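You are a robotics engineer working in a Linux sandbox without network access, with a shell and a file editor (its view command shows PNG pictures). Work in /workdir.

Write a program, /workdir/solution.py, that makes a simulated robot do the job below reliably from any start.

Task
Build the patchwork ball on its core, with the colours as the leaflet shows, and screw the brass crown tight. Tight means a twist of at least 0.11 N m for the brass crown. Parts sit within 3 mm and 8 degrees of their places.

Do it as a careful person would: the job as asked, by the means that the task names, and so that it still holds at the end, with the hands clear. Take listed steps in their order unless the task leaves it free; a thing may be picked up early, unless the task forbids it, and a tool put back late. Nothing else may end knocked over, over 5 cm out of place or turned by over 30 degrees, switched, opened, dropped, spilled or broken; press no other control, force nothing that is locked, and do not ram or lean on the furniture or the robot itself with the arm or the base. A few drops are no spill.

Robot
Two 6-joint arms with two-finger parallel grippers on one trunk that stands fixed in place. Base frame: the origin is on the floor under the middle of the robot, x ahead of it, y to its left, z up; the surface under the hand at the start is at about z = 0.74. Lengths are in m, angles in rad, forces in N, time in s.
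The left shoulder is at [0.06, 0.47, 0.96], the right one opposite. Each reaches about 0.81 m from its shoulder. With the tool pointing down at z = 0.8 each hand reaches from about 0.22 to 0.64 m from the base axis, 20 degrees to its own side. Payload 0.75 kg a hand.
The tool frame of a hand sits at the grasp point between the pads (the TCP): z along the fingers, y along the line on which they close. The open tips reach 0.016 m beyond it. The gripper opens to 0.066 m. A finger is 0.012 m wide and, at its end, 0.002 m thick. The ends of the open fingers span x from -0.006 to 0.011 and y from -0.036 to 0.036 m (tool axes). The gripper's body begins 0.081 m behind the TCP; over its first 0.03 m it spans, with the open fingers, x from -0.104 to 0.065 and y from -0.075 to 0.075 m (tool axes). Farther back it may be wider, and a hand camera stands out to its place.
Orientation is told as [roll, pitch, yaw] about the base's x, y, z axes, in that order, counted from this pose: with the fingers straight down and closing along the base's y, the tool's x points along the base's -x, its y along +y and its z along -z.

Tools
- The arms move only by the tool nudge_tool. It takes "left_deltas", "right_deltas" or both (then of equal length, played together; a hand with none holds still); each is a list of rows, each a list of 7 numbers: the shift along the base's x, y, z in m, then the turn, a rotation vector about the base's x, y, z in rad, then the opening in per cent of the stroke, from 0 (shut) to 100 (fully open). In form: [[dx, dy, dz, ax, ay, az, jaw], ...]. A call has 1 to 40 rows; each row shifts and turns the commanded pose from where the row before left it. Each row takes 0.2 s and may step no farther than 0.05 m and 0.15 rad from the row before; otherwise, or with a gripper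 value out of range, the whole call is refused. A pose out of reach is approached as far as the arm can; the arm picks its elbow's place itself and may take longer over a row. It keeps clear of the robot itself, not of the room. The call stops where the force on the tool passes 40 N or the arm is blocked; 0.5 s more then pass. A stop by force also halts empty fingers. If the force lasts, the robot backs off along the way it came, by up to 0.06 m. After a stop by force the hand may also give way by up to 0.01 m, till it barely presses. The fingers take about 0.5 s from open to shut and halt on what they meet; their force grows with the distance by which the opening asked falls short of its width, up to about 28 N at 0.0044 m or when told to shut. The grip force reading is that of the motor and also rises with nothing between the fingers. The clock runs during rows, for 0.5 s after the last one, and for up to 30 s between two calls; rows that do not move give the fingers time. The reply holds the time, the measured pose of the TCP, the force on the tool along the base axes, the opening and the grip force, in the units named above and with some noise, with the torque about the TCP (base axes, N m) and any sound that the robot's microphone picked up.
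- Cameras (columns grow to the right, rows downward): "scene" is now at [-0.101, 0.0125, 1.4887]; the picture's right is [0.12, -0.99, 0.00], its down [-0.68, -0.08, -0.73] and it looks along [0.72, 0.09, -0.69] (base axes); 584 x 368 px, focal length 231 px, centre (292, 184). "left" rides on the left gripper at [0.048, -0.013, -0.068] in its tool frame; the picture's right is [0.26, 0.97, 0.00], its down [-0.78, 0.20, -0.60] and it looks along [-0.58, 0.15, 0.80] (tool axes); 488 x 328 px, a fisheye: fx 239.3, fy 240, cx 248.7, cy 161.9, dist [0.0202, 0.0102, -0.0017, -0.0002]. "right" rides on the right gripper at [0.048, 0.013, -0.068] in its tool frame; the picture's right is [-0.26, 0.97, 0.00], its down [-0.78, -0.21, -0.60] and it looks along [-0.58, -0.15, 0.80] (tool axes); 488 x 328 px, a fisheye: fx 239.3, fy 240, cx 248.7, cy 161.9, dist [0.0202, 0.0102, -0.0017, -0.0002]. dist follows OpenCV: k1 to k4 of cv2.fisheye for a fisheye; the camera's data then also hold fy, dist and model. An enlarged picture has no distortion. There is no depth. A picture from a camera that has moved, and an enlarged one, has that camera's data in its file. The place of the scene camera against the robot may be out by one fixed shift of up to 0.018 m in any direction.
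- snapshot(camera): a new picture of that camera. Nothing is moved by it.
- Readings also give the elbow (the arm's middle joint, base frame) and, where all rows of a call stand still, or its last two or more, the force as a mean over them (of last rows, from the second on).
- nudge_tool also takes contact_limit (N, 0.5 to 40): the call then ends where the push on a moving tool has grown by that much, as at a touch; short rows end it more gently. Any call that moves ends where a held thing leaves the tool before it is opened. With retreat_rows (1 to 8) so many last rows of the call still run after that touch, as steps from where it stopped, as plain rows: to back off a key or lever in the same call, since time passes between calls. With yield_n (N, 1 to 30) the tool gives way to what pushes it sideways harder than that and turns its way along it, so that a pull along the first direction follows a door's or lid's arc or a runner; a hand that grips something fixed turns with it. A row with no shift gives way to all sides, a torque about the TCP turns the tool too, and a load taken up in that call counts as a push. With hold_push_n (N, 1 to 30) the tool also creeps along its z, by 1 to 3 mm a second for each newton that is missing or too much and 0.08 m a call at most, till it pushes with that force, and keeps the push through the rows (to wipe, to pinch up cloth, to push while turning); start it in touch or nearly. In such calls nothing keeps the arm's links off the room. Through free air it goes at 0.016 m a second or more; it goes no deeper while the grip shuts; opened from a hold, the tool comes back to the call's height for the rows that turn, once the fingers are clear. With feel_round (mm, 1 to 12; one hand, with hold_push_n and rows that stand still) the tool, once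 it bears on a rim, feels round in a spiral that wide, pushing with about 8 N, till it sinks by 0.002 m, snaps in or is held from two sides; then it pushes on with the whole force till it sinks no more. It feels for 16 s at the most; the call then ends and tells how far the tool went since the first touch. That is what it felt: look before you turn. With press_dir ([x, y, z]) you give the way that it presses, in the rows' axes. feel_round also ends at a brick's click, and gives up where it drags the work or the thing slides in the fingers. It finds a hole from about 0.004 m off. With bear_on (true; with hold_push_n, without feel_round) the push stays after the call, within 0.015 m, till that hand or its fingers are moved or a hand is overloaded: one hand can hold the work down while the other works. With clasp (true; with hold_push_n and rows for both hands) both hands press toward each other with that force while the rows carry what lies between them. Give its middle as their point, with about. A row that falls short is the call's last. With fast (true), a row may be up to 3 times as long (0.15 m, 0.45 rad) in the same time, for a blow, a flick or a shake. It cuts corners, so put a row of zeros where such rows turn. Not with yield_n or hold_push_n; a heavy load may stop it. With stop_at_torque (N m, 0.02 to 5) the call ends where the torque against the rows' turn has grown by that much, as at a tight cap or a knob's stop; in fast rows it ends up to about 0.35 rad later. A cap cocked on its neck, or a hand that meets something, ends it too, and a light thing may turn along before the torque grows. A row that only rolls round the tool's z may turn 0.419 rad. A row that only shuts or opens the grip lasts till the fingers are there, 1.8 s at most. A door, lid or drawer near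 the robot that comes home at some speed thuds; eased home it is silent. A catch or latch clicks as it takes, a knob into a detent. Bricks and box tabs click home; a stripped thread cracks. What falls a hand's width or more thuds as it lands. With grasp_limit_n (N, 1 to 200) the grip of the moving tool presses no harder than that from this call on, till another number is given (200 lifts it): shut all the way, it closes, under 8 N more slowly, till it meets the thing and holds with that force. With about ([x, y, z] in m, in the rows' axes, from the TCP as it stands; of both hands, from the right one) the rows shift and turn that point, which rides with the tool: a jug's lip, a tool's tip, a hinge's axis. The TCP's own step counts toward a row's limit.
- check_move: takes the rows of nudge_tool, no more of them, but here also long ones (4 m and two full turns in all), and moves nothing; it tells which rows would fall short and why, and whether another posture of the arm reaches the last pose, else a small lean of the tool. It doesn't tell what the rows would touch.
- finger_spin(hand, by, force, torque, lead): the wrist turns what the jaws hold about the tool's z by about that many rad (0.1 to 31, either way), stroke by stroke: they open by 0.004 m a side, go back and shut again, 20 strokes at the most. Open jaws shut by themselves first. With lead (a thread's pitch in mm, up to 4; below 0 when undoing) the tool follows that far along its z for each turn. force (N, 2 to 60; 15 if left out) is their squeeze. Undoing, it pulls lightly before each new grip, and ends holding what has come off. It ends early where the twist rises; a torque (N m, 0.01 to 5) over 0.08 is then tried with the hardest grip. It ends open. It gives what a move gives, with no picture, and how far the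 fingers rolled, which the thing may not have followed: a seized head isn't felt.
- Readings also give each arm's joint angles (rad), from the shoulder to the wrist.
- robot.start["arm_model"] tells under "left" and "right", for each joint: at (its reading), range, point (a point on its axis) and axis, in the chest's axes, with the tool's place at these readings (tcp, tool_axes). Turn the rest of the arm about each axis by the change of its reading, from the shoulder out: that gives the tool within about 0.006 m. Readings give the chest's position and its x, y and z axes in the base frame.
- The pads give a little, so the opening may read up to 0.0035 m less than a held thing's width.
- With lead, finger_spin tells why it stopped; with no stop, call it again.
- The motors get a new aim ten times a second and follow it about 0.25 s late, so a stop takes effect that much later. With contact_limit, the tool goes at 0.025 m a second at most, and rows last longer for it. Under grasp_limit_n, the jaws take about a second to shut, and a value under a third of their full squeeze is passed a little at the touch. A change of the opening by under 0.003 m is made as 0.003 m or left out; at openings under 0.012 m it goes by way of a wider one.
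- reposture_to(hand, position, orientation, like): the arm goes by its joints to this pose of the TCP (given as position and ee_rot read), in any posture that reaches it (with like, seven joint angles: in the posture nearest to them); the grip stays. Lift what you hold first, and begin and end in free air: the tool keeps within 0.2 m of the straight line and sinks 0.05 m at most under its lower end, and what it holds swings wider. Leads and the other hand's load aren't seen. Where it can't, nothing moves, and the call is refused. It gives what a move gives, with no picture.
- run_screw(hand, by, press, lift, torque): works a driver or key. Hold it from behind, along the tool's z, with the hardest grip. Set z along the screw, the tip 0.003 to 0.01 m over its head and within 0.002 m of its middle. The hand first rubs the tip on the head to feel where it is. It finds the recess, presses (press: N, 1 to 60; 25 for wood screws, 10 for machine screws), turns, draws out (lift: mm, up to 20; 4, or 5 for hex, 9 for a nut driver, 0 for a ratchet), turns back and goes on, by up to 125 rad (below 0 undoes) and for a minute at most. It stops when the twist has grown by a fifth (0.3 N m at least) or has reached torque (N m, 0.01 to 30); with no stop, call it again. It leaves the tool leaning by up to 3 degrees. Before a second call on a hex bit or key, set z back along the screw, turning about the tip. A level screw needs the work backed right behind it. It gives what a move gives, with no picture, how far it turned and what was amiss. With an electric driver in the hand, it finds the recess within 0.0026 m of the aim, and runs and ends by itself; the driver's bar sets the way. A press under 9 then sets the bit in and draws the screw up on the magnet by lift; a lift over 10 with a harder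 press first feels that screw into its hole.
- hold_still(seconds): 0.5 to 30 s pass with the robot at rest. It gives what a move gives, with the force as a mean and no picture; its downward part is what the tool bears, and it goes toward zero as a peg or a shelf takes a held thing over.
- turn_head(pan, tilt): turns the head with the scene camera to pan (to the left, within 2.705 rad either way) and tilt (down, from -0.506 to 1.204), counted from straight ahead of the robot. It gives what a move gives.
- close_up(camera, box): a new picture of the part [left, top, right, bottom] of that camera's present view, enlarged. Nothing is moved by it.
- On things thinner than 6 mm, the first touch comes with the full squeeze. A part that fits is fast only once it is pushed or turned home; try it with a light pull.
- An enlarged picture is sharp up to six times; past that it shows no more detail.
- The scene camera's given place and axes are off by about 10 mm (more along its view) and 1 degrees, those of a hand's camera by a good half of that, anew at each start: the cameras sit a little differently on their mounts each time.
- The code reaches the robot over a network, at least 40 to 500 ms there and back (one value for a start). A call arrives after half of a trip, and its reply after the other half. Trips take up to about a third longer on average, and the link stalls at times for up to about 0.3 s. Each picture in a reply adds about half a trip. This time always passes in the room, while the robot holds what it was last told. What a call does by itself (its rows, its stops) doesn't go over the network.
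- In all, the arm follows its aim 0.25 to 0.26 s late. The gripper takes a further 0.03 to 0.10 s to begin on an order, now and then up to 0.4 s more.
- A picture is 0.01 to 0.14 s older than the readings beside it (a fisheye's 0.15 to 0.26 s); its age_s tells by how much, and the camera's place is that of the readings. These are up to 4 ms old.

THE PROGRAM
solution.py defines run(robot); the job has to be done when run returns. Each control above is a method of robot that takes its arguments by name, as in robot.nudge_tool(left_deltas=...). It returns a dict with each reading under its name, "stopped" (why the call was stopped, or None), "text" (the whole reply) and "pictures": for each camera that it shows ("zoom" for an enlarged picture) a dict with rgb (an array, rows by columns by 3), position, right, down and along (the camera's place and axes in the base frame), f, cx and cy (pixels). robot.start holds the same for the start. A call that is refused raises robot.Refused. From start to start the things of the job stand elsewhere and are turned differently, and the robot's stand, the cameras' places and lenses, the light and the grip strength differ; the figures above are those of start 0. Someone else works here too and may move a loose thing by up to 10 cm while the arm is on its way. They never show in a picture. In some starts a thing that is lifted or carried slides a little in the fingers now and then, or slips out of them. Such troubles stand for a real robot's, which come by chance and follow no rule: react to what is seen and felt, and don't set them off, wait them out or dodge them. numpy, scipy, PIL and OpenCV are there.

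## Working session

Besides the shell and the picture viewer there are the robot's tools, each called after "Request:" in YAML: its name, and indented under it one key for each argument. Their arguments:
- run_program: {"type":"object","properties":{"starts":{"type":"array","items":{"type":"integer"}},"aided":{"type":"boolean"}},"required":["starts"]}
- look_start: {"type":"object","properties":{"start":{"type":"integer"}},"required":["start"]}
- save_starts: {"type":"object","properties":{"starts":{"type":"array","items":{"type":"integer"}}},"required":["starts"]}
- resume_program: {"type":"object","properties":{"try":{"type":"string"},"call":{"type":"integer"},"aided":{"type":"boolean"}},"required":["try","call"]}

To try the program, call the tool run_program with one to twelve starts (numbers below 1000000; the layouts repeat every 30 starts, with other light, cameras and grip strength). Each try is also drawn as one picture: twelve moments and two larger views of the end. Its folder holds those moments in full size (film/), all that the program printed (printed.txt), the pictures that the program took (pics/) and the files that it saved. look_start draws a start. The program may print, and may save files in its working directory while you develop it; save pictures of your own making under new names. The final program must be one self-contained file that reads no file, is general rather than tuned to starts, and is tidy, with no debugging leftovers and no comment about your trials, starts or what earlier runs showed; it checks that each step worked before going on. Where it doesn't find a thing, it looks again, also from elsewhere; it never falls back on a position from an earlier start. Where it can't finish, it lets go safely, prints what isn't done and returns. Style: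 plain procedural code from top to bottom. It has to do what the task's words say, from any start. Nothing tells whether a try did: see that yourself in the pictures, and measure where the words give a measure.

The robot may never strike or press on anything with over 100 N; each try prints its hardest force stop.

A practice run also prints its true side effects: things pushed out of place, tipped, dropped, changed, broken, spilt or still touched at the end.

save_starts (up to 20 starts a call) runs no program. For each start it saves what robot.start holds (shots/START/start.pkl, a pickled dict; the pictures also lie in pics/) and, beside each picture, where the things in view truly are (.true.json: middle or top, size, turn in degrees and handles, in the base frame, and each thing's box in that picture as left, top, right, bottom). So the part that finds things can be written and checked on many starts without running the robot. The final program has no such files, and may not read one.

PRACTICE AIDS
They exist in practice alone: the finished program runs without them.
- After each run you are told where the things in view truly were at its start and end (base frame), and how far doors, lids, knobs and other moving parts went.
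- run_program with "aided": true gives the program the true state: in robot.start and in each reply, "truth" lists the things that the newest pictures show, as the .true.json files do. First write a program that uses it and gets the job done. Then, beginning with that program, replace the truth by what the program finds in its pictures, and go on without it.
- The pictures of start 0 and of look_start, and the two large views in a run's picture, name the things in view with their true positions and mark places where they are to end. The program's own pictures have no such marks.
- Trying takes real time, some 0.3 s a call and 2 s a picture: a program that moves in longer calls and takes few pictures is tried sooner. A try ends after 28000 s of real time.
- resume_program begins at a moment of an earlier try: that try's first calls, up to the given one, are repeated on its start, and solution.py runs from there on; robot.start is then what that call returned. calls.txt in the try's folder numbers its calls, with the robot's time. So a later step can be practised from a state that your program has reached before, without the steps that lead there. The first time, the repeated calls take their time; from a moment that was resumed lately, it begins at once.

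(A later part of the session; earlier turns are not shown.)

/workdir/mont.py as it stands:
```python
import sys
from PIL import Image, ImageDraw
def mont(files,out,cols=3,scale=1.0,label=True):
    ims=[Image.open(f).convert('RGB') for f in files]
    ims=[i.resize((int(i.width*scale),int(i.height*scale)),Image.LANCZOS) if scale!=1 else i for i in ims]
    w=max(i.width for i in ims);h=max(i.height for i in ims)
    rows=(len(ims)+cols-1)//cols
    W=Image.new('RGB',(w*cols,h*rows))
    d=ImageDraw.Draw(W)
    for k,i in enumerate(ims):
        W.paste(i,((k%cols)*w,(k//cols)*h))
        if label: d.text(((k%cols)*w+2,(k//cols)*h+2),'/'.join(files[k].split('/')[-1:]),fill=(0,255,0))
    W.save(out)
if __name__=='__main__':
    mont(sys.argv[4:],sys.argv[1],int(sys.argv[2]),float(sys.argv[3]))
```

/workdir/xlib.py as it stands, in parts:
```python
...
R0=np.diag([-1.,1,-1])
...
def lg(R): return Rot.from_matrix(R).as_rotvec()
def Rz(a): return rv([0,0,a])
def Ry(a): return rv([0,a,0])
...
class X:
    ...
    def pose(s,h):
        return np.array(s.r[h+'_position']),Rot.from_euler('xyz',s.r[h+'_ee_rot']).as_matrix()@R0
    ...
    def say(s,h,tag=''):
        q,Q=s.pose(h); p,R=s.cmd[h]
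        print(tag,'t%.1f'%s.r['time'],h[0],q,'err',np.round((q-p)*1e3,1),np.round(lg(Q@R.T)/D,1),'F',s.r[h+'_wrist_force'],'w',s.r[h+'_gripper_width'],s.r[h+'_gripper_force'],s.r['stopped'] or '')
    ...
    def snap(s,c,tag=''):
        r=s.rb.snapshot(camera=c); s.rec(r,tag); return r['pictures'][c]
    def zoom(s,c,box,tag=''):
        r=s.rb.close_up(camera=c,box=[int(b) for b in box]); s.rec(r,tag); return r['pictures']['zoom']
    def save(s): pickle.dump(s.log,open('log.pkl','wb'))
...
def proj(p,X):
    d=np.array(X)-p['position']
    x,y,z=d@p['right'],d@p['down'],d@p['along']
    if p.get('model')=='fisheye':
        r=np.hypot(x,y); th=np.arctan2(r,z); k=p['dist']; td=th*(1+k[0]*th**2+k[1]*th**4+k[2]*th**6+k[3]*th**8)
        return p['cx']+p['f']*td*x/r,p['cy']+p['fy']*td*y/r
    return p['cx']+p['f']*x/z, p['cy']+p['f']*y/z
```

```bash
cd /workdir; cat >> xlib.py <<'EOF'
SH={'left':np.array([0.06,0.47,0.96]),'right':np.array([0.06,-0.47,0.96])}
SG={'left':-1,'right':1}
LO=np.array([-3.054,-1.815,0.035,-3.054,-1.833,-3.054]); HI=np.array([3.054,1.2217,3.107,3.054,2.199,3.054])
UP=np.hypot(0.0595,0.3); UA=np.arctan2(0.0595,0.3)
def fk(h,q):
    A=Rz(q[0]); B=A@Ry(q[1]+q[2])
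    R=B@Rz(q[3])@Ry(q[4])@Rz(q[5])
    return SH[h]+A@Ry(q[1])@[0.0595,0,0.3]+B@[0,0,0.3]+R@[0,0,0.1998],R
def wrap(a): return (a+np.pi)%(2*np.pi)-np.pi
def ik(h,p,R,near=None):
    w=np.array(p)-R[:,2]*0.1998-SH[h]; r=np.hypot(w[0],w[1]); d=np.linalg.norm(w)
    c=(d*d-UP*UP-0.09)/(2*UP*0.3)
    if abs(c)>1: return None
    e=np.arccos(c); q0=np.arctan2(w[1],w[0]); a=np.arctan2(r,w[2])-np.arctan2(0.3*np.sin(e),UP+0.3*np.cos(e))
    q1=a-UA; q2=e+UA
    M=(Rz(q0)@Ry(q1+q2)).T@R
    q4=np.arccos(np.clip(M[2,2],-1,1)); q3=np.arctan2(M[1,2],M[0,2]); q5=np.arctan2(M[2,1],-M[2,0])
    return np.array([q0,q1,q2,q3,q4,q5])
def qread(r,h):
    q=np.array(r[h+'_joint angles'])[[0,1,3,4,5,6]]; q[[0,3,5]]*=SG[h]; return q
def goq(x,h,q,hold=0,say=False,n=None,**k):
    q0=ik(h,*x.cmd[h]); n0=n; n=n or 1
    while True:
        P=[fk(h,q0+(q-q0)*i/n) for i in range(n+1)]
        rows=[list(b[0]-a[0])+list(lg(b[1]@a[1].T))+[x.jaw[h]] for a,b in zip(P,P[1:])]
        A=np.array(rows)
        if np.linalg.norm(A[:,:3],axis=1).max()<0.045 and np.linalg.norm(A[:,3:6],axis=1).max()<0.14: break
        n+=1
    rows+=[[0]*6+[x.jaw[h]]]*hold
    for i in range(0,len(rows),40):
        x.r=x.rb.nudge_tool(**{h+'_deltas':rows[i:i+40]},**k)
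        if 'row' in x.r['text'].split('chest')[0]: print('SHORT',[l for l in x.r['text'].split('\n') if 'row' in l])
    x.cmd[h]=fk(h,q)
    x.log.append(('mv',dict(h=h,qc=q.copy(),q=ik(h,*x.pose(h)),qr=qread(x.r,h),F=x.r[h+'_wrist_force'],T=x.r[h+'_torque'])))
    if say: x.say(h)
    return x.r
def gop(x,h,p,R,**k):
    q=ik(h,p,R)
    if q is None or (q<LO).any() or (q>HI).any(): print('no ik',p,q); return None
    return goq(x,h,q,**k)
EOF
cat > solution.py <<'EOF'
import sys; sys.path.insert(0,'/workdir')
from xlib import *
def run(robot):
    x=X(robot)
    print(ik('left',*x.pose('left'))-qread(x.r,'left'),ik('right',*x.pose('right'))-qread(x.r,'right'))
    def shot(h,T,half,tag):
        p=x.snap(h,'full '+tag); u,v=proj(p,T); u=np.clip(u,half,488-half); v=np.clip(v,half,328-half)
        x.zoom(h,[u-half,v-half,u+half,v+half],tag); x.log[-1][1]['rd']=x.r
    def view(h,T,yaw,pitch,dist,half,tag,spin=0):
        R=Rz(yaw*D)@Ry(-pitch*D)@Rz(spin*D)@R0
        cam=np.array([0.048,0.013*SG[h],-0.068]); d=np.array([-0.42,-0.12*SG[h],0.9]); d/=np.linalg.norm(d)
        P=np.array(T)-R@(cam+d*dist)
        if gop(x,h,P,R,hold=1,say=True): shot(h,T,half,tag)
    gop(x,'left',[0.3,0.3,1.0],R0)
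    gop(x,'right',[0.4,-0.3,0.95],R0)
    for T in ([0.524,-0.361,0.761],[0.352,-0.147,0.761]):
      for yaw,pitch,spin in [(30,0,0),(30,30,0),(70,20,0),(120,20,0),(170,20,0),(-30,10,0),(-80,10,0),(30,-20,0)]:
        view('right',T,yaw,pitch,0.16,62,'seg',spin)
    gop(x,'right',[0.4,-0.3,0.95],R0)
    view('right',[0.595,-0.151,0.768],30,10,0.22,90,'ring')
    view('right',[0.595,-0.151,0.768],30,40,0.20,100,'ring')
    view('right',[0.599,-0.004,0.756],40,40,0.2,45,'crown')
    view('right',[0.599,-0.004,0.756],40,25,0.25,45,'crown')
    for h,P in (('right',[0.35,-0.1,0.95]),('left',[0.35,0.2,0.95])):
        gop(x,h,P,R0)
        q0=ik(h,*x.cmd[h])
        for s in [1]*6+[-1]*12+[1]*8:
            q0=q0+s*np.array([1,1,1,1,1,1])*0.004
            goq(x,h,q0); x.log[-1]=('sweep',x.log[-1][1])
        gop(x,h,[0.3,-0.3*SG[h],1.0],R0)
    x.save()
EOF
```

```text
(no output)
```

Request:
run_program:
  starts: [10]
  aided: true

```text
start 10: the program ran to its end; ended at 139 s after 119 calls; force stops 0; side effects: none; picture: runs/007_start10/film.png
truly, at the start (base frame, m): ball core stand middle [0.408, 0.047, 0.81], turned 4.0 degrees; red ball segment middle [0.457, 0.287, 0.773], turned -179.0 degrees; blue ball segment middle [0.549, 0.209, 0.773], turned -179.0 degrees; cream ball segment middle [0.456, 0.367, 0.773], turned -179.0 degrees; red ball segment middle [0.546, 0.369, 0.773], turned -179.0 degrees; blue ball segment middle [0.547, 0.289, 0.773], turned -179.0 degrees; cream ball segment middle [0.459, 0.207, 0.773], turned -179.0 degrees; blue ball segment middle [0.708, -0.146, 0.761], turned 18.0 degrees; cream ball segment middle [0.524, -0.361, 0.761], turned -33.0 degrees; red ball segment middle [0.341, -0.255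, 0.761], turned 86.0 degrees; blue ball segment middle [0.286, -0.073, 0.761], turned 93.0 degrees; cream ball segment middle [0.664, -0.263, 0.761], turned -174.0 degrees; red ball segment middle [0.352, -0.147, 0.761], turned -71.0 degrees; gold braid ring middle [0.595, -0.151, 0.768], turned -95.0 degrees; brass crown middle [0.599, -0.004, 0.756], turned 56.0 degrees; ring rest middle [0.595, -0.151, 0.752], turned -95.0 degrees
truly, at the end (base frame, m): ball core stand middle [0.408, 0.047, 0.81], turned 4.0 degrees; red ball segment middle [0.457, 0.287, 0.773], turned -179.0 degrees; blue ball segment middle [0.549, 0.209, 0.773], turned -179.0 degrees; cream ball segment middle [0.456, 0.367, 0.773], turned -179.0 degrees; red ball segment middle [0.546, 0.369, 0.773], turned -179.0 degrees; blue ball segment middle [0.547, 0.289, 0.773], turned -179.0 degrees; cream ball segment middle [0.459, 0.207, 0.773], turned -179.0 degrees; blue ball segment middle [0.708, -0.146, 0.761], turned 18.0 degrees; cream ball segment middle [0.524, -0.361, 0.761], turned -33.0 degrees; red ball segment middle [0.341, -0.255, 0.761], turned 86.0 degrees; blue ball segment middle [0.286, -0.073, 0.761], turned 93.0 degrees; cream ball segment middle [0.664, -0.263, 0.761], turned -174.0 degrees; red ball segment middle [0.352, -0.147, 0.761], turned -71.0 degrees; gold braid ring middle [0.595, -0.151, 0.768], turned -95.0 degrees; brass crown middle [0.599, -0.004, 0.756], turned 56.0 degrees; segment peg board middle [0.516, 0.288, 0.757], turned -89.0 degrees
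[ 0.0008  0.0009 -0.0007  0.0002 -0.0015 -0.0011] [-0.0003 -0.0028  0.0031  0.0003 -0.0021  0.0016]
 t5.3 r [ 0.4971 -0.3658  0.84  ] err [-7.2 -0.6  3.1] [ 1.   1.2 -0.1] F [-10.5, -1.6, 1.1] w 0.066 0.0 
 t8.5 r [ 0.4702 -0.3793  0.8181] err [-3.4  3.6  0.9] [1.3 1.4 1. ] F [9.2, 1.8, -4.3] w 0.066 0.0 
 t11.6 r [ 0.4967 -0.3989  0.8295] err [-6.4  1.3  3.7] [0.9 2.2 0.3] F [-6.6, 0.0, 1.6] w 0.066 0.0 
 t14.9 r [ 0.5354 -0.4035  0.8282] err [-5.2 -1.3  2.4] [0.1 2.8 0. ] F [-13.4, -0.3, 0.7] w 0.066 0.0 
 t18.3 r [ 0.563  -0.3761  0.8283] err [-3.2 -1.4  2.5] [-1.1  2.5 -0.2] F [-18.1, -3.0, 0.9] w 0.066 0.1 
 t25.5 r [ 0.4966 -0.3418  0.8302] err [-2.7 -2.2 -2.3] [0.  0.5 0.3] F [10.8, 3.3, -3.4] w 0.066 0.0 
 t28.8 r [ 0.5202 -0.3319  0.8356] err [-4.3 -3.6  3.1] [-1.   0.   0.5] F [-10.8, -5.2, 2.0] w 0.066 0.1 
 t33.6 r [ 0.5234 -0.3507  0.8417] err [-4.4  1.   2.8] [ 0.8  1.  -0.4] F [-14.3, -3.6, -0.1] w 0.066 0.1 
 t36.9 r [ 0.3298 -0.1549  0.8358] err [-2.5 -3.7 -1.1] [0.3 0.9 0.2] F [7.8, 9.0, -3.5] w 0.066 0.1 
 t40.2 r [ 0.3027 -0.1723  0.8201] err [ 1.1 -3.4  2.9] [-0.   0.6  0.5] F [5.0, 6.9, -3.8] w 0.066 0.1 
 t43.4 r [ 0.3251 -0.1891  0.8308] err [-6.  -2.9  5. ] [0.2 1.8 0.5] F [-8.3, -3.7, 0.8] w 0.066 0.1 
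 t46.8 r [ 0.3627 -0.1901  0.8308] err [-5.9 -1.9  5. ] [-0.9  2.3  0.3] F [-7.7, -3.8, 1.5] w 0.066 0.2 
 t50.0 r [ 0.3922 -0.1656  0.8297] err [-2.  -4.9  3.9] [-1.9  2.  -0.2] F [-9.9, -7.6, 2.4] w 0.066 0.1 
 t57.3 r [ 0.3272 -0.1289  0.8311] err [-0.1 -3.3 -1.4] [-1.  -0.1  0.1] F [6.8, 9.2, -3.7] w 0.066 0.1 
 t60.5 r [ 0.348  -0.1174  0.8358] err [-4.5 -3.1  3.3] [-1.5 -0.4  1. ] F [-6.7, -8.4, 1.0] w 0.066 0.1 
 t65.4 r [ 0.3515 -0.1395  0.8422] err [-4.3 -1.8  3.3] [ 0.2  0.7 -0.2] F [-10.0, -9.6, 0.1] w 0.066 0.0 
 t70.1 r [ 0.5269 -0.1768  0.8875] err [-4.  -4.3 -0.7] [ 0.5  1.5 -0. ] F [-12.3, -8.7, 0.0] w 0.066 0.0 
 t73.1 r [ 0.5017 -0.1948  0.8249] err [-1.6 -3.6 -5.7] [0.1 1.6 0.4] F [8.9, 5.6, -5.3] w 0.066 0.1 
 t75.8 r [ 0.5108 -0.064   0.818 ] err [-4.9 -4.5 -0.6] [0.2 1.2 0.6] F [-9.8, -7.5, 3.3] w 0.066 0.1 
 t78.0 r [ 0.4947 -0.0745  0.858 ] err [ -3.   -7.7 -16.1] [-0.5  2.5  0. ] F [0.2, 0.2, -4.6] w 0.066 0.1
```

```bash
cd /workdir; R=$(ls -d runs/* | tail -1); head -3 $R/printed.txt; python3 -c "
import pickle,numpy as np
np.set_printoptions(precision=1,suppress=True,linewidth=160)
L=pickle.load(open('$R/log.pkl','rb'))
for t,d in L:
    if t=='sweep': print(d['h'][0],(d['qc']-d['q'])*1e3,d['F'],d['T'])
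"; python3 mont.py pics/a.png 7 0.55 $(ls $R/pics/*zoom.png)
```

```text
[ 0.0008  0.0009 -0.0007  0.0002 -0.0015 -0.0011] [-0.0003 -0.0028  0.0031  0.0003 -0.0021  0.0016]
 t5.3 r [ 0.4971 -0.3658  0.84  ] err [-7.2 -0.6  3.1] [ 1.   1.2 -0.1] F [-10.5, -1.6, 1.1] w 0.066 0.0 
 t8.5 r [ 0.4702 -0.3793  0.8181] err [-3.4  3.6  0.9] [1.3 1.4 1. ] F [9.2, 1.8, -4.3] w 0.066 0.0 
r [ 8.5 -5.5 -0.2 -1.1 -0.1  4.6] [8.5, 9.7, 1.2] [-0.06, -0.03, 0.09]
r [ 6.6 -1.4 -0.6  1.7 -0.2  3. ] [5.0, 5.5, -0.8] [0.07, -0.11, 0.11]
r [ 6.5  2.4  3.1  0.5 -0.9  2.1] [5.4, 6.0, 1.0] [0.03, -0.14, 0.06]
r [ 6.6  6.8  2.1  0.8 -2.4  3.2] [2.2, 1.7, 1.3] [0.05, -0.1, 0.11]
r [ 5.2 12.   0.6  3.3  2.5  2.1] [3.4, 2.8, 3.1] [0.06, -0.17, 0.12]
r [ 8.1 15.5 -3.2 -1.4  6.1  5.1] [2.5, 2.7, 2.7] [0.05, -0.11, 0.03]
r [ 4.  11.1 -7.9  0.2  1.   2. ] [2.6, 2.1, 1.2] [-0.05, 0.2, 0.07]
r [ -0.7   7.2 -12.    0.6  -2.2  -3.7] [-4.4, -5.4, -2.6] [0.09, 0.05, -0.01]
r [ -4.2   2.1 -10.2  -2.6  -6.7  -5.5] [-3.3, -4.7, -1.5] [-0.03, 0.1, -0.07]
r [ -2.7  -2.  -11.1  -3.1  -6.4  -2.9] [-3.7, -4.3, -4.3] [0.07, -0.09, -0.08]
r [ -3.   -6.1 -12.2  -3.9  -2.2  -3.1] [1.5, 2.4, -2.5] [-0.05, 0.15, -0.16]
r [ -4.7 -10.1 -13.   -1.4  -4.5  -4.2] [-1.2, -0.8, -4.7] [-0.04, 0.1, -0.09]
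r [ -4.  -10.6 -13.6  -0.8  -3.1  -2.6] [0.4, 0.9, -5.4] [-0.07, 0.12, -0.03]
r [ -1.4 -11.8 -10.5  -4.8  -5.7  -1. ] [-0.4, 1.0, -5.0] [-0.13, -0.01, -0.08]
r [ -4.6  -8.8 -13.5  -2.4   0.2  -3.5] [0.4, 2.4, -4.2] [-0.01, 0.1, -0.09]
r [ -3.7  -5.3 -14.1  -3.1   3.5  -1. ] [2.7, 6.0, -3.8] [-0.04, 0.13, -0.1]
r [ -3.1  -9.9 -12.6  -7.5  -0.4  -0.3] [-1.1, -0.8, -5.2] [0.15, -0.01, -0.13]
r [ -3.9 -12.5 -10.5  -5.9  -4.5  -1. ] [-2.0, -0.2, -5.8] [0.11, -0.01, -0.07]
r [-0.4 -7.2 -5.3 -0.2 -0.4  3.3] [3.7, 3.7, -2.1] [0.0, -0.09, -0.03]
r [ 4.3 -2.3 -2.3 -0.8  1.3  8.8] [3.9, 4.1, 0.5] [-0.01, -0.08, 0.0]
r [ 7.4  1.1 -0.  -1.2 -1.1 10.6] [2.2, 1.4, -0.4] [0.04, -0.12, 0.08]
r [ 6.1  6.  -0.8 -3.8  3.8 10.5] [4.7, 4.9, 2.4] [0.01, -0.06, 0.03]
r [ 7.6 10.3  1.4 -1.1  2.9 11.2] [3.3, 3.3, 2.1] [0.04, -0.12, 0.08]
r [ 4.1 14.1  0.2  2.7  3.2  7.6] [0.4, -1.2, 2.1] [0.13, -0.07, 0.09]
r [ 4.7 15.7 -3.2  3.1  3.8  5.9] [1.2, 2.5, 3.4] [-0.12, 0.04, 0.11]
r [ 8.2 10.5  0.4 -1.6 -5.7 10.2] [-1.8, -3.6, 0.3] [-0.01, -0.12, 0.08]
l [  1.8  17.6 -13.1   3.6  -2.4  -1.1] [-4.8, 3.9, -1.0] [-0.12, -0.08, 0.02]
l [ 5.6 14.5 -8.3  3.5 -1.2  4. ] [-4.8, 2.9, -0.2] [-0.1, -0.05, 0.08]
l [ 5.5 19.  -4.9  3.6  2.5  4. ] [-1.5, -0.1, 2.3] [-0.1, -0.02, 0.12]
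l [ 5.1 18.2 -5.8  1.7  4.4  4.4] [-0.5, -1.1, 3.2] [-0.14, -0.03, 0.01]
l [ 2.4 20.2 -7.5  6.3  4.8  1.4] [0.1, -1.4, 2.6] [-0.1, -0.03, 0.16]
l [ 4.7 19.7 -8.5  3.5  8.9  3.8] [-0.4, -0.3, 2.3] [-0.11, -0.09, 0.08]
l [  0.4  11.5 -10.9  -0.4  -0.3  -2.8] [0.1, 1.0, 0.5] [0.06, 0.11, 0.01]
l [ -3.1   7.4 -14.3   1.4   2.7  -6. ] [1.3, -1.5, -0.3] [0.17, 0.03, 0.0]
l [ -5.5   3.7 -16.    2.1  -4.3  -8. ] [-3.4, 2.1, -2.6] [0.13, 0.01, 0.02]
l [ -7.    0.1 -15.7  -0.7  -6.7  -9.7] [-0.7, 1.9, -3.9] [0.06, 0.02, -0.12]
l [ -7.3  -2.9 -17.8   1.5  -0.4  -9.8] [3.4, -1.1, -3.1] [0.14, 0.02, -0.1]
l [ -6.4  -1.9 -22.1   0.5   2.8 -10.7] [0.6, 0.2, -4.3] [0.15, 0.02, -0.13]
l [ -5.4  -2.2 -24.2   0.8   5.  -11.1] [0.9, -0.2, -3.7] [0.12, 0.02, -0.13]
l [ -4.8  -2.7 -21.   -2.    1.   -1.7] [0.4, 0.5, -5.2] [0.16, 0.02, -0.13]
l [ -5.2  -2.9 -17.8  -1.9   0.7  -3.5] [1.9, -1.7, -3.9] [0.16, 0.01, -0.07]
l [ -5.9  -5.3 -15.8   1.8  -1.2  -6.7] [0.0, 1.3, -4.7] [0.0, -0.15, -0.1]
l [ -4.5  -5.6 -15.6  -1.4  -2.3  -5.6] [1.3, 0.1, -4.2] [0.14, 0.02, -0.09]
l [ -4.   -6.6 -20.3  -3.9   2.7  -5.9] [0.6, 0.0, -4.8] [0.13, 0.01, -0.13]
l [ -0.   -1.8 -16.2   2.3   2.3  -2.5] [0.0, 0.6, -3.2] [-0.07, -0.01, 0.02]
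l [  3.4   2.7 -11.9   6.3   5.4   1. ] [4.0, -5.1, 0.4] [0.04, 0.1, 0.06]
l [ 6.5  7.3 -8.7  0.6  3.4  4.2] [0.4, -1.2, -0.1] [-0.14, -0.03, 0.05]
l [ 4.5 10.  -3.1  0.9  0.8  3.5] [-1.2, -0.9, 2.0] [-0.13, -0.03, 0.07]
l [ 2.4 15.4 -3.3  4.9  0.5  1.5] [0.4, -1.4, 2.9] [0.02, -0.01, 0.1]
l [ 2.9 15.7 -2.9  3.4 -0.2 -0.2] [-0.6, -0.4, 2.3] [-0.17, -0.07, 0.07]
l [ 1.9 18.3 -5.6  5.7  4.9 -0.7] [0.1, -1.2, 3.4] [-0.04, -0.04, 0.09]
l [ 4.1 17.1 -4.6  4.   5.3  1.4] [0.3, -1.1, 2.8] [-0.06, 0.02, 0.08]
```

View /workdir/pics/a.png

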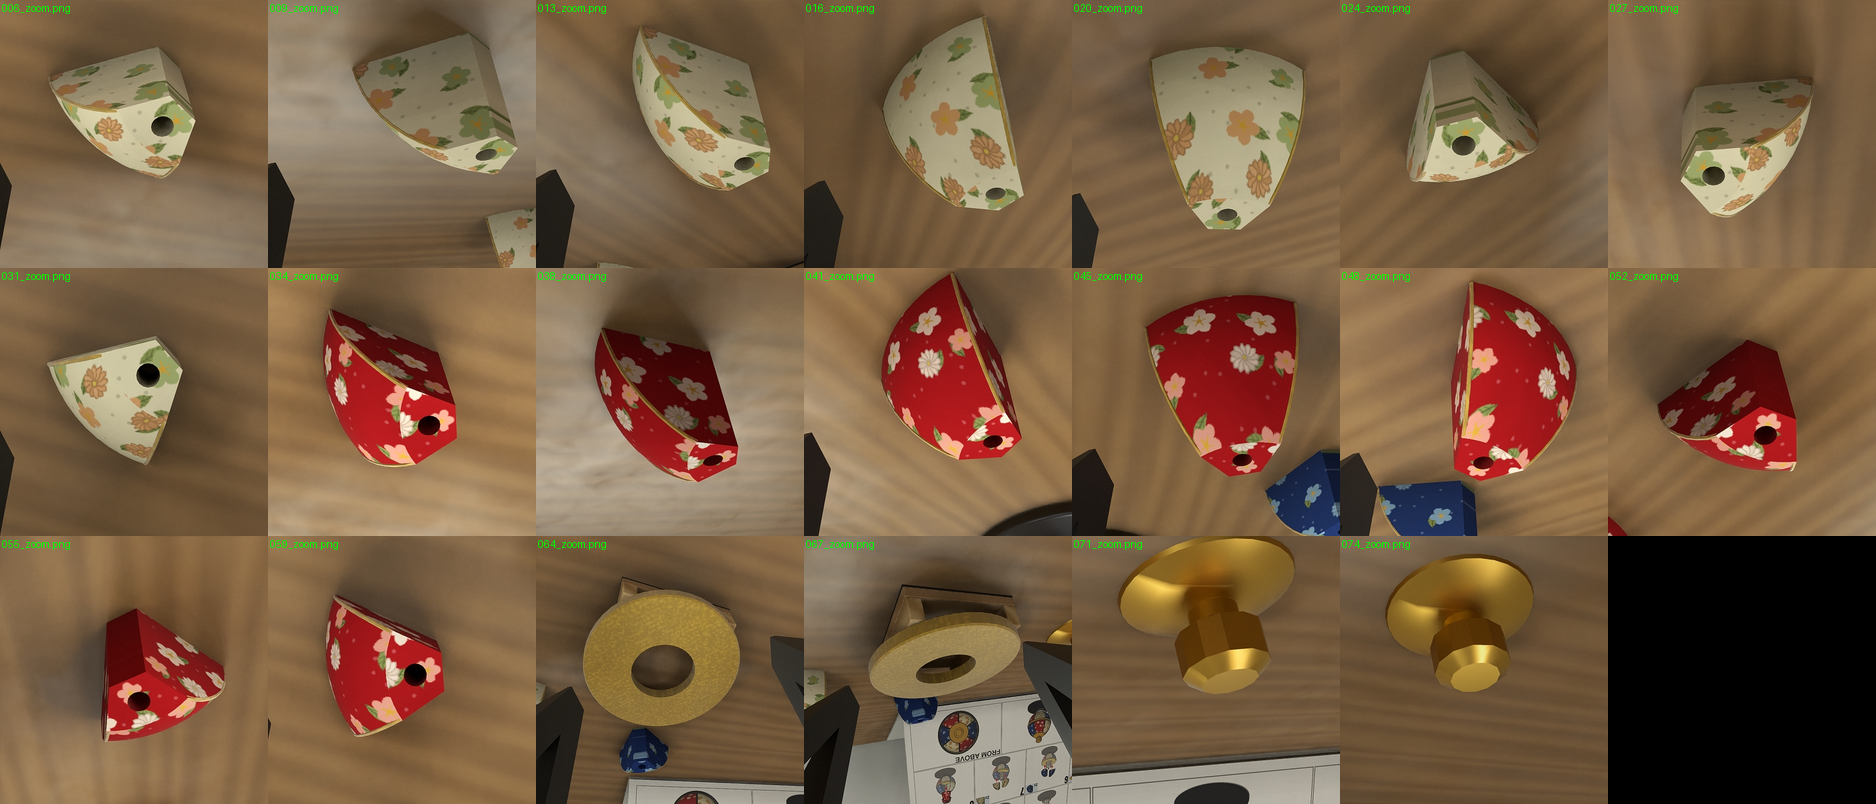

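```bash
cd /workdir; cat > vis.py <<'EOF'
import numpy as np, cv2
from scipy.spatial import ConvexHull
from scipy.spatial.transform import Rotation
MM=1e-3; DEG=np.pi/180
def turn(v): return cv2.Rodrigues(np.array(v,float))[0]
def rotvec(R): return Rotation.from_matrix(R).as_rotvec()
def frame(p=(0,0,0),R=None):
    T=np.eye(4); T[:3,3]=p
    if R is not None: T[:3,:3]=R
    return T
def Rz(a): return turn([0,0,a])
def Ry(a): return turn([0,a,0])
def Rx(a): return turn([a,0,0])
inv=np.linalg.inv
def apply(T,P): return np.asarray(P)@T[:3,:3].T+T[:3,3]
def circle(r,z,n,at=(0,0),phase=0):
    a=phase+np.arange(n)*2*np.pi/n
    return np.c_[at[0]+r*np.cos(a),at[1]+r*np.sin(a),np.full(n,z)]
def lathe(profile,n,at=(0,0),phase=0):
    return np.vstack([circle(r,z,n,at,phase) for r,z in profile])
def solid(points,tag,spacing=1.5,crease=20):
    points=np.array(points)*MM
    hull=ConvexHull(points); rows=[]
    for i,(tri,near) in enumerate(zip(hull.simplices,hull.neighbors)):
        for k,j in enumerate(near):
            n1,n2=hull.equations[i,:3],hull.equations[j,:3]
            if j<i or n1@n2>0.99999: continue
            a,b=points[np.delete(tri,k)]; L=np.linalg.norm(b-a); n=max(1,round(L/spacing/MM))
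            for t in (np.arange(n)+.5)/n: rows.append(np.r_[a+t*(b-a),(b-a)/L,n1,n2,n1@n2<np.cos(crease*DEG)])
    return dict(edges=np.array(rows),planes=np.unique(hull.equations.round(6),axis=0),tag=tag,middle=points.mean(0),radius=np.linalg.norm(points-points.mean(0),axis=1).max())
def rim(r,z,up,tag,at=(0,0),n=24):
    P=circle(r,z,n,at)*MM; T=circle(1,0,n,phase=np.pi/2); N=np.tile([0,0,up],(n,1))
    return dict(edges=np.c_[P,T,N,N,np.ones(n)],planes=None,tag=tag)
def camera(pic):
    return frame(pic['position'],Rotation.from_matrix(np.c_[pic['right'],pic['down'],pic['along']]).as_matrix())
def pixels(pic,Pc):
    return Pc[...,:2]/Pc[...,2:]*pic['f']+[pic['cx']-.5,pic['cy']-.5]
def hidden(P,eye,solids,own=None):
    out=np.zeros(len(P),bool)
    ray=eye-P; ray/=np.linalg.norm(ray,axis=1)[:,None]
    for k,s in enumerate(solids):
        if s['planes'] is None: continue
        sel=np.linalg.norm(np.cross(s['middle']-P,ray),axis=1)<s['radius']
        if own is not None: sel&=own!=k
        sel&=~out
        if not sel.any(): continue
        N,d=s['planes'][:,:3],s['planes'][:,3]
        a=P[sel]@N.T+d; b=ray[sel]@N.T; b[abs(b)<1e-9]=1e-9; t=-a/b
        out[sel]=np.maximum(np.where(b<0,t,-1).max(1),0.4*MM)<np.where(b>0,t,9).min(1)
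    return out
def outline(model,T,pic,others=()):
    """T: model->camera"""
    eye=inv(T)[:3,3]
    E=np.vstack([s['edges'] for s in model]); own=np.concatenate([np.full(len(s['edges']),k) for k,s in enumerate(model)])
    v=eye-E[:,:3]; v/=np.linalg.norm(v,axis=1)[:,None]; f1=(v*E[:,6:9]).sum(1); f2=(v*E[:,9:12]).sum(1)
    sil=(f1>0)!=(f2>0); keep=sil|((f1>.1)&(f2>.1)&(E[:,12]>0))
    E,own,sil=E[keep],own[keep],sil[keep]
    Pc=apply(T,E[:,:3]); uv=pixels(pic,Pc); h,w=pic['rgb'].shape[:2]
    keep=(Pc[:,2]>0.01)&(uv[:,0]>3)&(uv[:,0]<w-4)&(uv[:,1]>3)&(uv[:,1]<h-4)
    keep[keep]=~hidden(E[keep,:3],eye,model,own[keep])
    for m,To in others:
        keep[keep]=~hidden(apply(inv(To),Pc[keep]),inv(To)[:3,3],m)
    E,own,sil,Pc,uv=E[keep],own[keep],sil[keep],Pc[keep],uv[keep]
    t=pixels(pic,Pc+E[:,3:6]@T[:3,:3].T*1e-4)-uv; ln=np.linalg.norm(t,axis=1); t/=ln[:,None]+1e-12
    n=np.c_[t[:,1],-t[:,0]]
    o=pixels(pic,Pc+(E[:,6:9]+E[:,9:12])@T[:3,:3].T*1e-4)-uv
    n*=np.where((n*o).sum(1)<0,-1,1)[:,None]
    return dict(P=E[:,:3],Pc=Pc,uv=uv,n=n,sil=sil,own=own,w=np.minimum(1,ln*Pc[:,2]/pic['f']/1e-4))
def profiles(img,o,steps,along=(0,)):
    t=np.c_[-o['n'][:,1],o['n'][:,0]]; acc=0
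    for a in along:
        g=((o['uv']+a*t)[:,None]+steps[None,:,None]*o['n'][:,None]).astype(np.float32)
        acc=acc+cv2.remap(img,g,None,cv2.INTER_LINEAR,borderMode=cv2.BORDER_REPLICATE)
    return acc/len(along)
def features(pic):
    L=np.log(pic['rgb'].astype(np.float32)+12)
    return np.dstack([L.mean(2),1.5*(L[...,0]-L[...,2]),2.5*(L[...,1]-(L[...,0]+L[...,2])/2)]).astype(np.float32)
def fit(model,pic,T0,sigma=(0.02,0.02,0.02,.3,.3,.3),ranges=(12,8,5,3,2,1.5,1,1),others=(),fg=None,pivot=(0,0,0),C=None,prior=None):
    C=camera(pic) if C is None else C; T=T0.copy(); F=features(pic); W0=1/np.array(sigma)**2; prior=T0 if prior is None else prior
    for rg in ranges:
        Tc=inv(C)@T; o=outline(model,Tc,pic,others)
        if len(o['uv'])<10: return T,0,o
        h=max(1,rg/4); steps=np.arange(-14,15)*h*.75
        blur=lambda I:cv2.GaussianBlur(I,(0,0),0.6*h)
        pr=profiles(blur(F),o,steps,(-2,0,2)); g=np.linalg.norm(pr[:,2:]-pr[:,:-2],axis=2); s=steps[1:-1]
        peak=np.zeros(g.shape,bool); peak[:,1:-1]=(g[:,1:-1]>=g[:,2:])&(g[:,1:-1]>g[:,:-2])
        sub=np.zeros(g.shape); sub[:,1:-1]=np.clip(.5*(g[:,2:]-g[:,:-2])/(2*g[:,1:-1]-g[:,2:]-g[:,:-2]+1e-9),-.5,.5)
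        pos=s+sub*h*.75; like=peak*g**2/(g**2+0.07**2)
        if fg is not None:
            p=profiles(cv2.GaussianBlur(fg,(0,0),1.5*h),o,steps,(-2,0,2)); p=np.pad(p,((0,0),(2,2)),'edge')
            d=np.clip((p[:,:-6]-p[:,6:])*2,0,1)
            like=np.where(o['sil'][:,None],like*(0.1+0.9*d),like*.5)
        c=apply(T,pivot); Pw=apply(T,o['P']); Pc=o['Pc']
        gc=np.c_[o['n'],-(o['n']*Pc[:,:2]).sum(1)/Pc[:,2]]*pic['f']/Pc[:,2:]
        gw=gc@C[:3,:3].T; J=np.c_[gw,np.cross(Pw-c,gw)]
        x0=np.r_[c-apply(prior,pivot),rotvec(T[:3,:3]@prior[:3,:3].T)]; x=np.zeros(6)
        for it in range(4):
            w=like*np.exp(-.5*((pos-(J@x)[:,None])/rg)**2); tot=w.sum(1)
            tgt=(w*pos).sum(1)/(tot+1e-9); conf=tot/(tot+.25); wt=o['w']*conf/(2.5*max(rg,1))**2
            x=np.linalg.solve(J.T@(J*wt[:,None])+np.diag(W0),J.T@(wt*tgt)-W0*x0)
        R=turn(x[3:]); T=frame(c+x[:3]-R@c,R)@T
    o['res']=(tgt-J@x)*Pc[:,2]/pic['f']/MM; o['conf']=conf; o['cov']=inv(J.T@(J*wt[:,None])+np.diag(W0))
    return T,(conf*o['w']).sum()/o['w'].sum(),o
def draw(pic,model,T,others=(),C=None,img=None,col=(0,255,0),k=2):
    C=camera(pic) if C is None else C
    if img is None: img=cv2.resize(np.ascontiguousarray(pic['rgb']),None,fx=k,fy=k,interpolation=cv2.INTER_CUBIC)
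    o=outline(model,inv(C)@T,pic,others)
    for u in o['uv']: cv2.circle(img,tuple(np.round(((u+.5)*k-.5)*16).astype(int).tolist()),12,col,-1,cv2.LINE_AA,4)
    return img
def sheet(ims,out,cols,scale=1):
    h=max(i.shape[0] for i in ims); w=max(i.shape[1] for i in ims); rows=-(-len(ims)//cols)
    W=np.zeros((rows*h,cols*w,3),np.uint8)
    for k,i in enumerate(ims): W[k//cols*h:k//cols*h+i.shape[0],k%cols*w:k%cols*w+i.shape[1]]=i
    cv2.imwrite(out,cv2.resize(W,None,fx=scale,fy=scale,interpolation=cv2.INTER_AREA)[...,::-1])
EOF
cat > geo_seg.py <<'EOF'
from vis import *
import pickle,sys
np.set_printoptions(precision=2,suppress=True,linewidth=160)
def segment(Rs=55,z0=4.5,H=42,rin=11,rh=18,ah=3.3,gap=0.3):
    P=[]
    for z in np.linspace(0,H,11):
        r=np.sqrt(Rs**2-(z+z0)**2); a=30*DEG-np.arcsin(gap/r)
        P+=[[r*np.cos(t),r*np.sin(t),z] for t in np.linspace(-a,a,11)]
    y=rin*np.tan(30*DEG)-gap/np.cos(30*DEG)
    P+=[[rin,s*y,z] for s in(-1,1) for z in(0,H)]
    return [solid(P,'seg'),rim(ah,H,1,'h',(rh,0)),rim(ah,0,-1,'h',(rh,0))]
def segfg(pic,name):
    L=np.log(pic['rgb'].astype(np.float32)+8); rg=L[...,0]-L[...,1]; gb=L[...,1]-L[...,2]
    if name=='red': return np.clip((rg-0.45)/.3,0,1)
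    return np.clip((0.15-rg)/.08,0,1)*(L.mean(2)>4)
if __name__=='__main__':
    L=pickle.load(open('runs/007_start10/log.pkl','rb'))
    pics=[r['pictures']['zoom'] for t,r in L if t=='seg']
    m=segment(); ims=[]; Ts=[]
    for i,p in enumerate(pics):
        c,yaw,name=([0.524,-0.361,0.74],-33,'cream') if i<8 else ([0.352,-0.147,0.74],-71,'red')
        T0=frame(c,Rz(yaw*DEG))@frame([-0.033,0,0]); fg=segfg(p,name).astype(np.float32)
        n,lab,st,cen=cv2.connectedComponentsWithStats(cv2.morphologyEx((fg>.5).astype(np.uint8),cv2.MORPH_CLOSE,np.ones((25,25))))
        k=1+np.argmax(st[1:,4]); C=camera(p); pc=apply(inv(C)@T0,[0.033,0,0.018])
        q=np.r_[(cen[k]-[p['cx'],p['cy']])/p['f'],1]*pc[2]; T1=frame(C[:3,:3]@(q-pc))@T0
        T,sc,o=fit(m,p,T1,ranges=(24,16,12,8,5,3,2,1.5,1,1),fg=fg,pivot=(0.033,0,0.02)); Ts.append(T)
        print(i,round(sc,2),(apply(T,[0.033,0,0.02])-apply(T0,[0.033,0,0.02]))*1e3,rotvec(T[:3,:3]@T0[:3,:3].T)/DEG)
        ims.append(draw(p,m,T))
    pickle.dump((pics,Ts),open('segviews.pkl','wb'))
    sheet(ims,'pics/a.png',6,0.33)
EOF
time python3 geo_seg.py
```

```text
0 0.58 [-1.58 -2.76 -9.91] [-2.97  2.12  2.14]
1 0.38 [  0.51  15.24 -11.32] [ 6.74 -1.26  8.87]
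2 0.63 [ -6.27   6.49 -11.06] [-2.45  2.09  3.31]
3 0.56 [-8.35  0.71 -9.98] [-2.45  1.6   2.66]
4 0.53 [ -9.57  -3.93 -10.37] [-3.42 -2.29  0.71]
5 0.55 [ 2.54 -4.76 -8.92] [-2.1   2.04  2.2 ]
6 0.55 [ 1.54 -7.86 -5.68] [-1.75  0.93  2.08]
7 0.61 [-2.25 -6.48 -5.52] [-2.84  2.28  1.8 ]
8 0.62 [  3.67  -5.66 -11.48] [-4.62  1.05  2.16]
9 0.65 [11.25  1.67 -5.53] [-2.21 -0.89  3.07]
10 0.61 [ -4.71   2.58 -11.82] [-4.3   1.2   3.48]
11 0.48 [ -8.14   0.02 -14.25] [-5.67 -0.12  4.87]
12 0.57 [-4.57 -8.86 -7.94] [-3.49 -1.57  3.22]
13 0.6 [ 8.11 -7.61 -6.87] [-2.65 -0.37  2.24]
14 0.63 [  6.17 -10.37  -6.05] [-2.3  -0.66  2.61]
15 0.6 [  1.73 -10.08 -11.26] [-4.88  0.79  2.44]
real	0m2.420s
user	0m2.074s
sys	0m0.412s
```

View /workdir/pics/a.png

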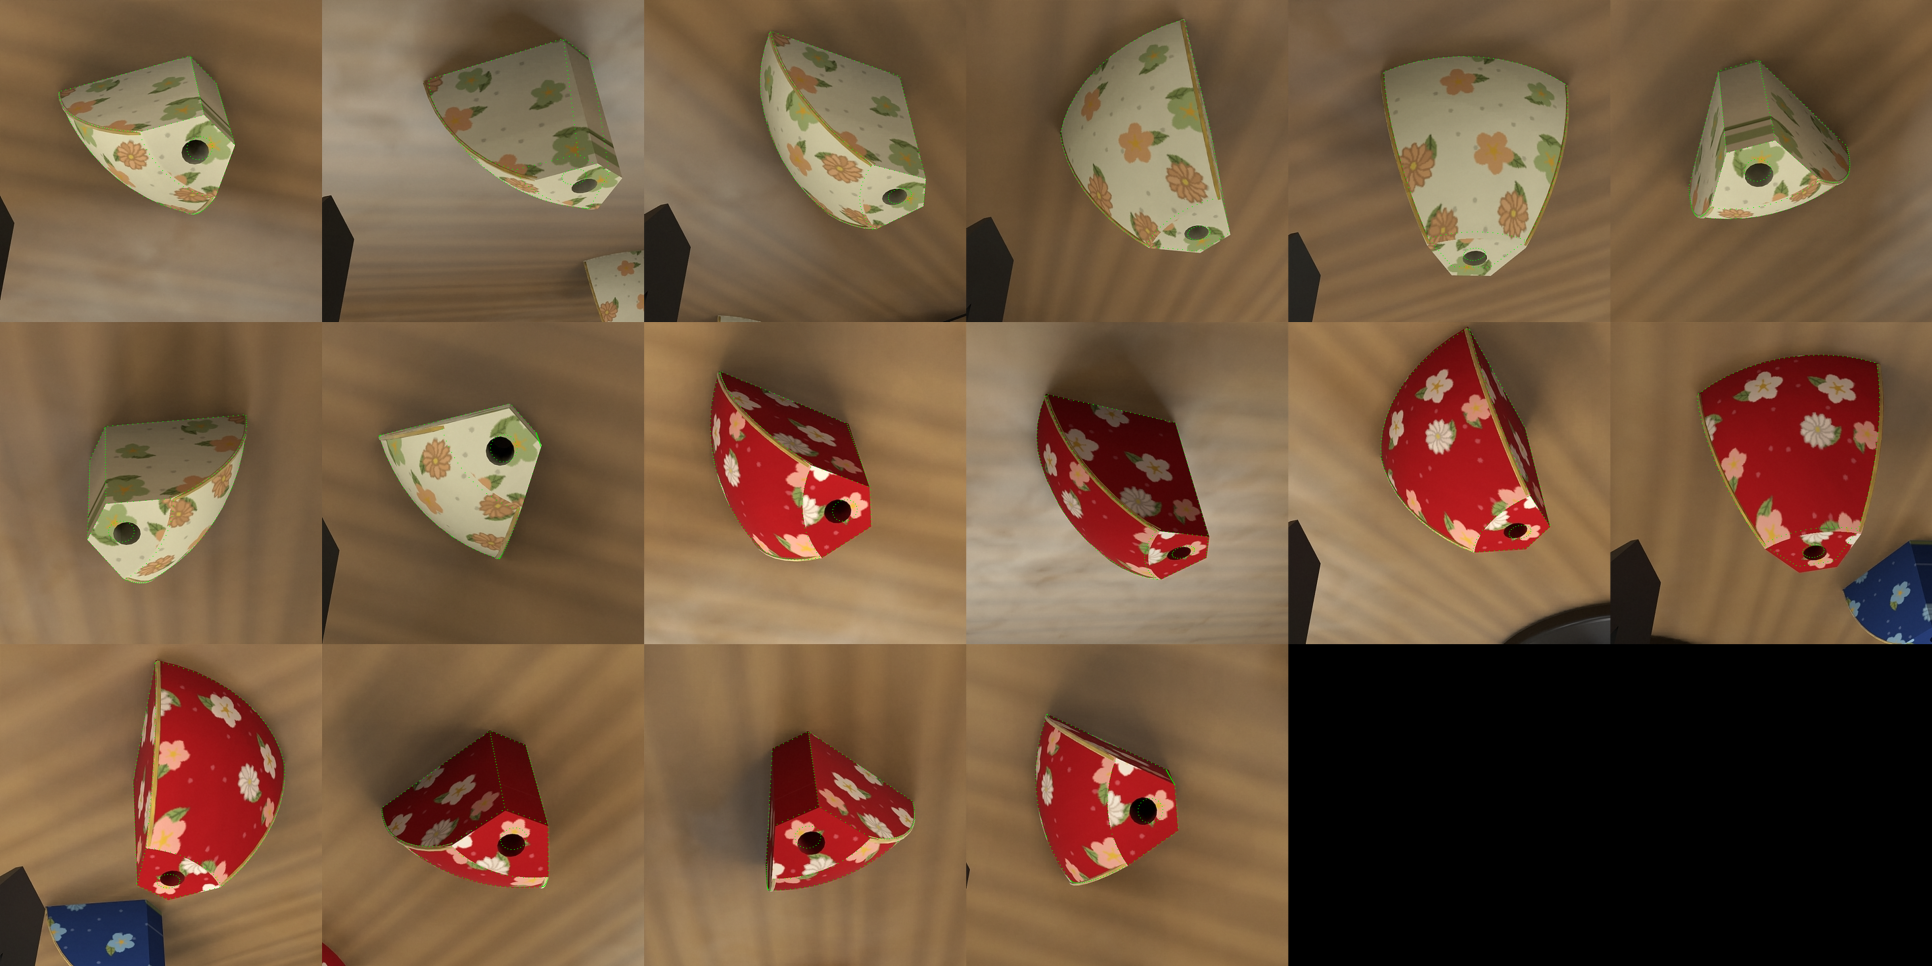

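```bash
cd /workdir; cat > geo_opt.py <<'EOF'
from vis import *
def optimise(make,par,pics,Ts,steps,fgs=None,rounds=3,pivot=(0,0,0),ranges=(3,2,1.5,1),sigma=(0.02,0.02,0.02,.3,.3,.3)):
    def score(par,Ts):
        m=make(**par); tot=0; new=[]
        for i,(p,T) in enumerate(zip(pics,Ts)):
            T,sc,o=fit(m,p,T,ranges=ranges,fg=None if fgs is None else fgs[i],pivot=pivot,sigma=sigma); new.append(T)
            r=o['res']*MM*p['f']/o['Pc'][:,2]
            tot+=(o['conf']*o['w']*np.exp(-.5*(r/.8)**2)).sum()/o['w'].sum()
        return tot/len(pics),new
    best,Ts=score(par,Ts)
    for r in range(rounds):
        for k,st in steps.items():
            st=st/2**r
            for sg in (1,-1):
                moved=False
                while True:
                    q=dict(par); q[k]=round(par[k]+sg*st,3); s,T2=score(q,Ts)
                    if s>best: best,par,Ts,moved=s,q,T2,True
                    else: break
                if moved: break
        print(round(best,4),par,flush=True)
    return par,Ts
EOF
cat > g1.py <<'EOF'
from geo_opt import *; from geo_seg import *
pics,Ts=pickle.load(open('segviews.pkl','rb'))
idx=[0,2,3,4,5,7,8,9,10,11,12,13,14,15]
fgs=[segfg(pics[i],'cream' if i<8 else 'red').astype(np.float32) for i in idx]
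pics=[pics[i] for i in idx];Ts=[Ts[i] for i in idx]
par,Ts=optimise(segment,dict(Rs=55,z0=4.5,H=42,rin=11,rh=17.4,ah=3.3,gap=0.3),pics,Ts,dict(rh=.4,ah=.2,rin=.4,gap=.2,z0=.6,Rs=.5),fgs,pivot=(0.033,0,0.02))
sheet([draw(pics[i],segment(**par),Ts[i]) for i in (0,5,7,9)],'pics/a.png',2,.8)
EOF
cat > g2.py <<'EOF'
from geo_opt import *; import pickle
np.set_printoptions(precision=2,suppress=True,linewidth=160)
def core(rb=60,hb=6,rf=24,hf=30,tf=3,rd=17.3,ad=3,zt=121,lt=4,at=1.2,ah=10.3,zh=122,lh=5,at2=7.5,rs=3,zs=140,ph=0):
    m=[solid(lathe([(rb,0),(rb,hb)],72),'base',3),solid(lathe([(rf,hf-tf),(rf,hf)],48),'cup')]
    c=1/np.cos(30*DEG)
    m.append(solid(lathe([(ah*c,hf),(ah*c,zh-lh),(at2*c,zh)],6,phase=(30+ph)*DEG),'hex',2))
    m.append(solid(lathe([(rs,zh),(rs,zs-.6),(rs-.6,zs)],20),'screw',1))
    for x,y,_ in circle(rd,0,6,phase=ph*DEG):
        m.append(solid(lathe([(ad,hf),(ad,zt-lt),(at,zt)],16,(x,y)),'dowel',2.5,50))
    return m
if __name__=='__main__':
    L=pickle.load(open('runs/005_start10/log.pkl','rb'))
    pics=[r['pictures']['zoom'] for t,r in L if t=='core']+[r['pictures']['zoom'] for t,r in pickle.load(open('runs/004_start10/log.pkl','rb')) if 'zoom' in r['pictures']][:3]
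    m=core(); Ts=[]; ims=[]
    for p in pics:
        T0=frame([0.408,0.047,0.74],Rz(4*DEG)); best=None
        for dx in (-.01,0,.01):
          for dy in (-.01,0,.01):
            T,sc,o=fit(m,p,frame([dx,dy,0])@T0,sigma=(.01,.01,.01,.06,.06,.06),ranges=(12,8,5,3,2,1.5),pivot=(0,0,.08))
            if best is None or sc>best[1]: best=T,sc
        T,sc=best; Ts.append(T); print(round(sc,2),(T[:3,3]-T0[:3,3])*1e3,rotvec(T[:3,:3]@T0[:3,:3].T)/DEG); ims.append(draw(p,m,T))
    sheet(ims,'pics/b.png',4,.5); pickle.dump((pics,Ts),open('coreviews.pkl','wb'))
EOF
(time python3 g1.py) & time python3 g2.py; wait
```

```text
0.53 [ 4.95 -2.89 11.92] [ 1.42 -1.92 -2.17]
0.5 [ 7.36 -6.85  9.78] [-0.14 -4.64  0.65]
0.55 [-11.7   -6.78   9.42] [-2.97 -4.83 -1.65]
0.56 [-1.05 24.74  7.3 ] [ 1.43 -1.47  0.38]
0.42 [ 21.23 -16.41 -11.54] [  0.12  -2.57 -11.38]
0.54 [ 4.42 -6.78 10.77] [ 0.62 -3.38 -0.11]
0.52 [ 7.94 -0.11  9.82] [-1.14 -4.02 -0.46]
0.49 [ -6.83 -13.06   5.62] [-0.12  1.   -3.99]
0.5266 {'Rs': 55, 'z0': 5.1, 'H': 42, 'rin': 11, 'rh': 17.0, 'ah': 2.7, 'gap': 0.3}
0.5375 {'Rs': 55, 'z0': 5.1, 'H': 42, 'rin': 10.8, 'rh': 17.4, 'ah': 2.7, 'gap': 0.3}
0.5375 {'Rs': 55, 'z0': 5.1, 'H': 42, 'rin': 10.8, 'rh': 17.4, 'ah': 2.75, 'gap': 0.3}
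real	0m5.664s
user	0m5.275s
sys	0m0.316s

real	0m17.254s
user	0m16.189s
sys	0m0.990s
```

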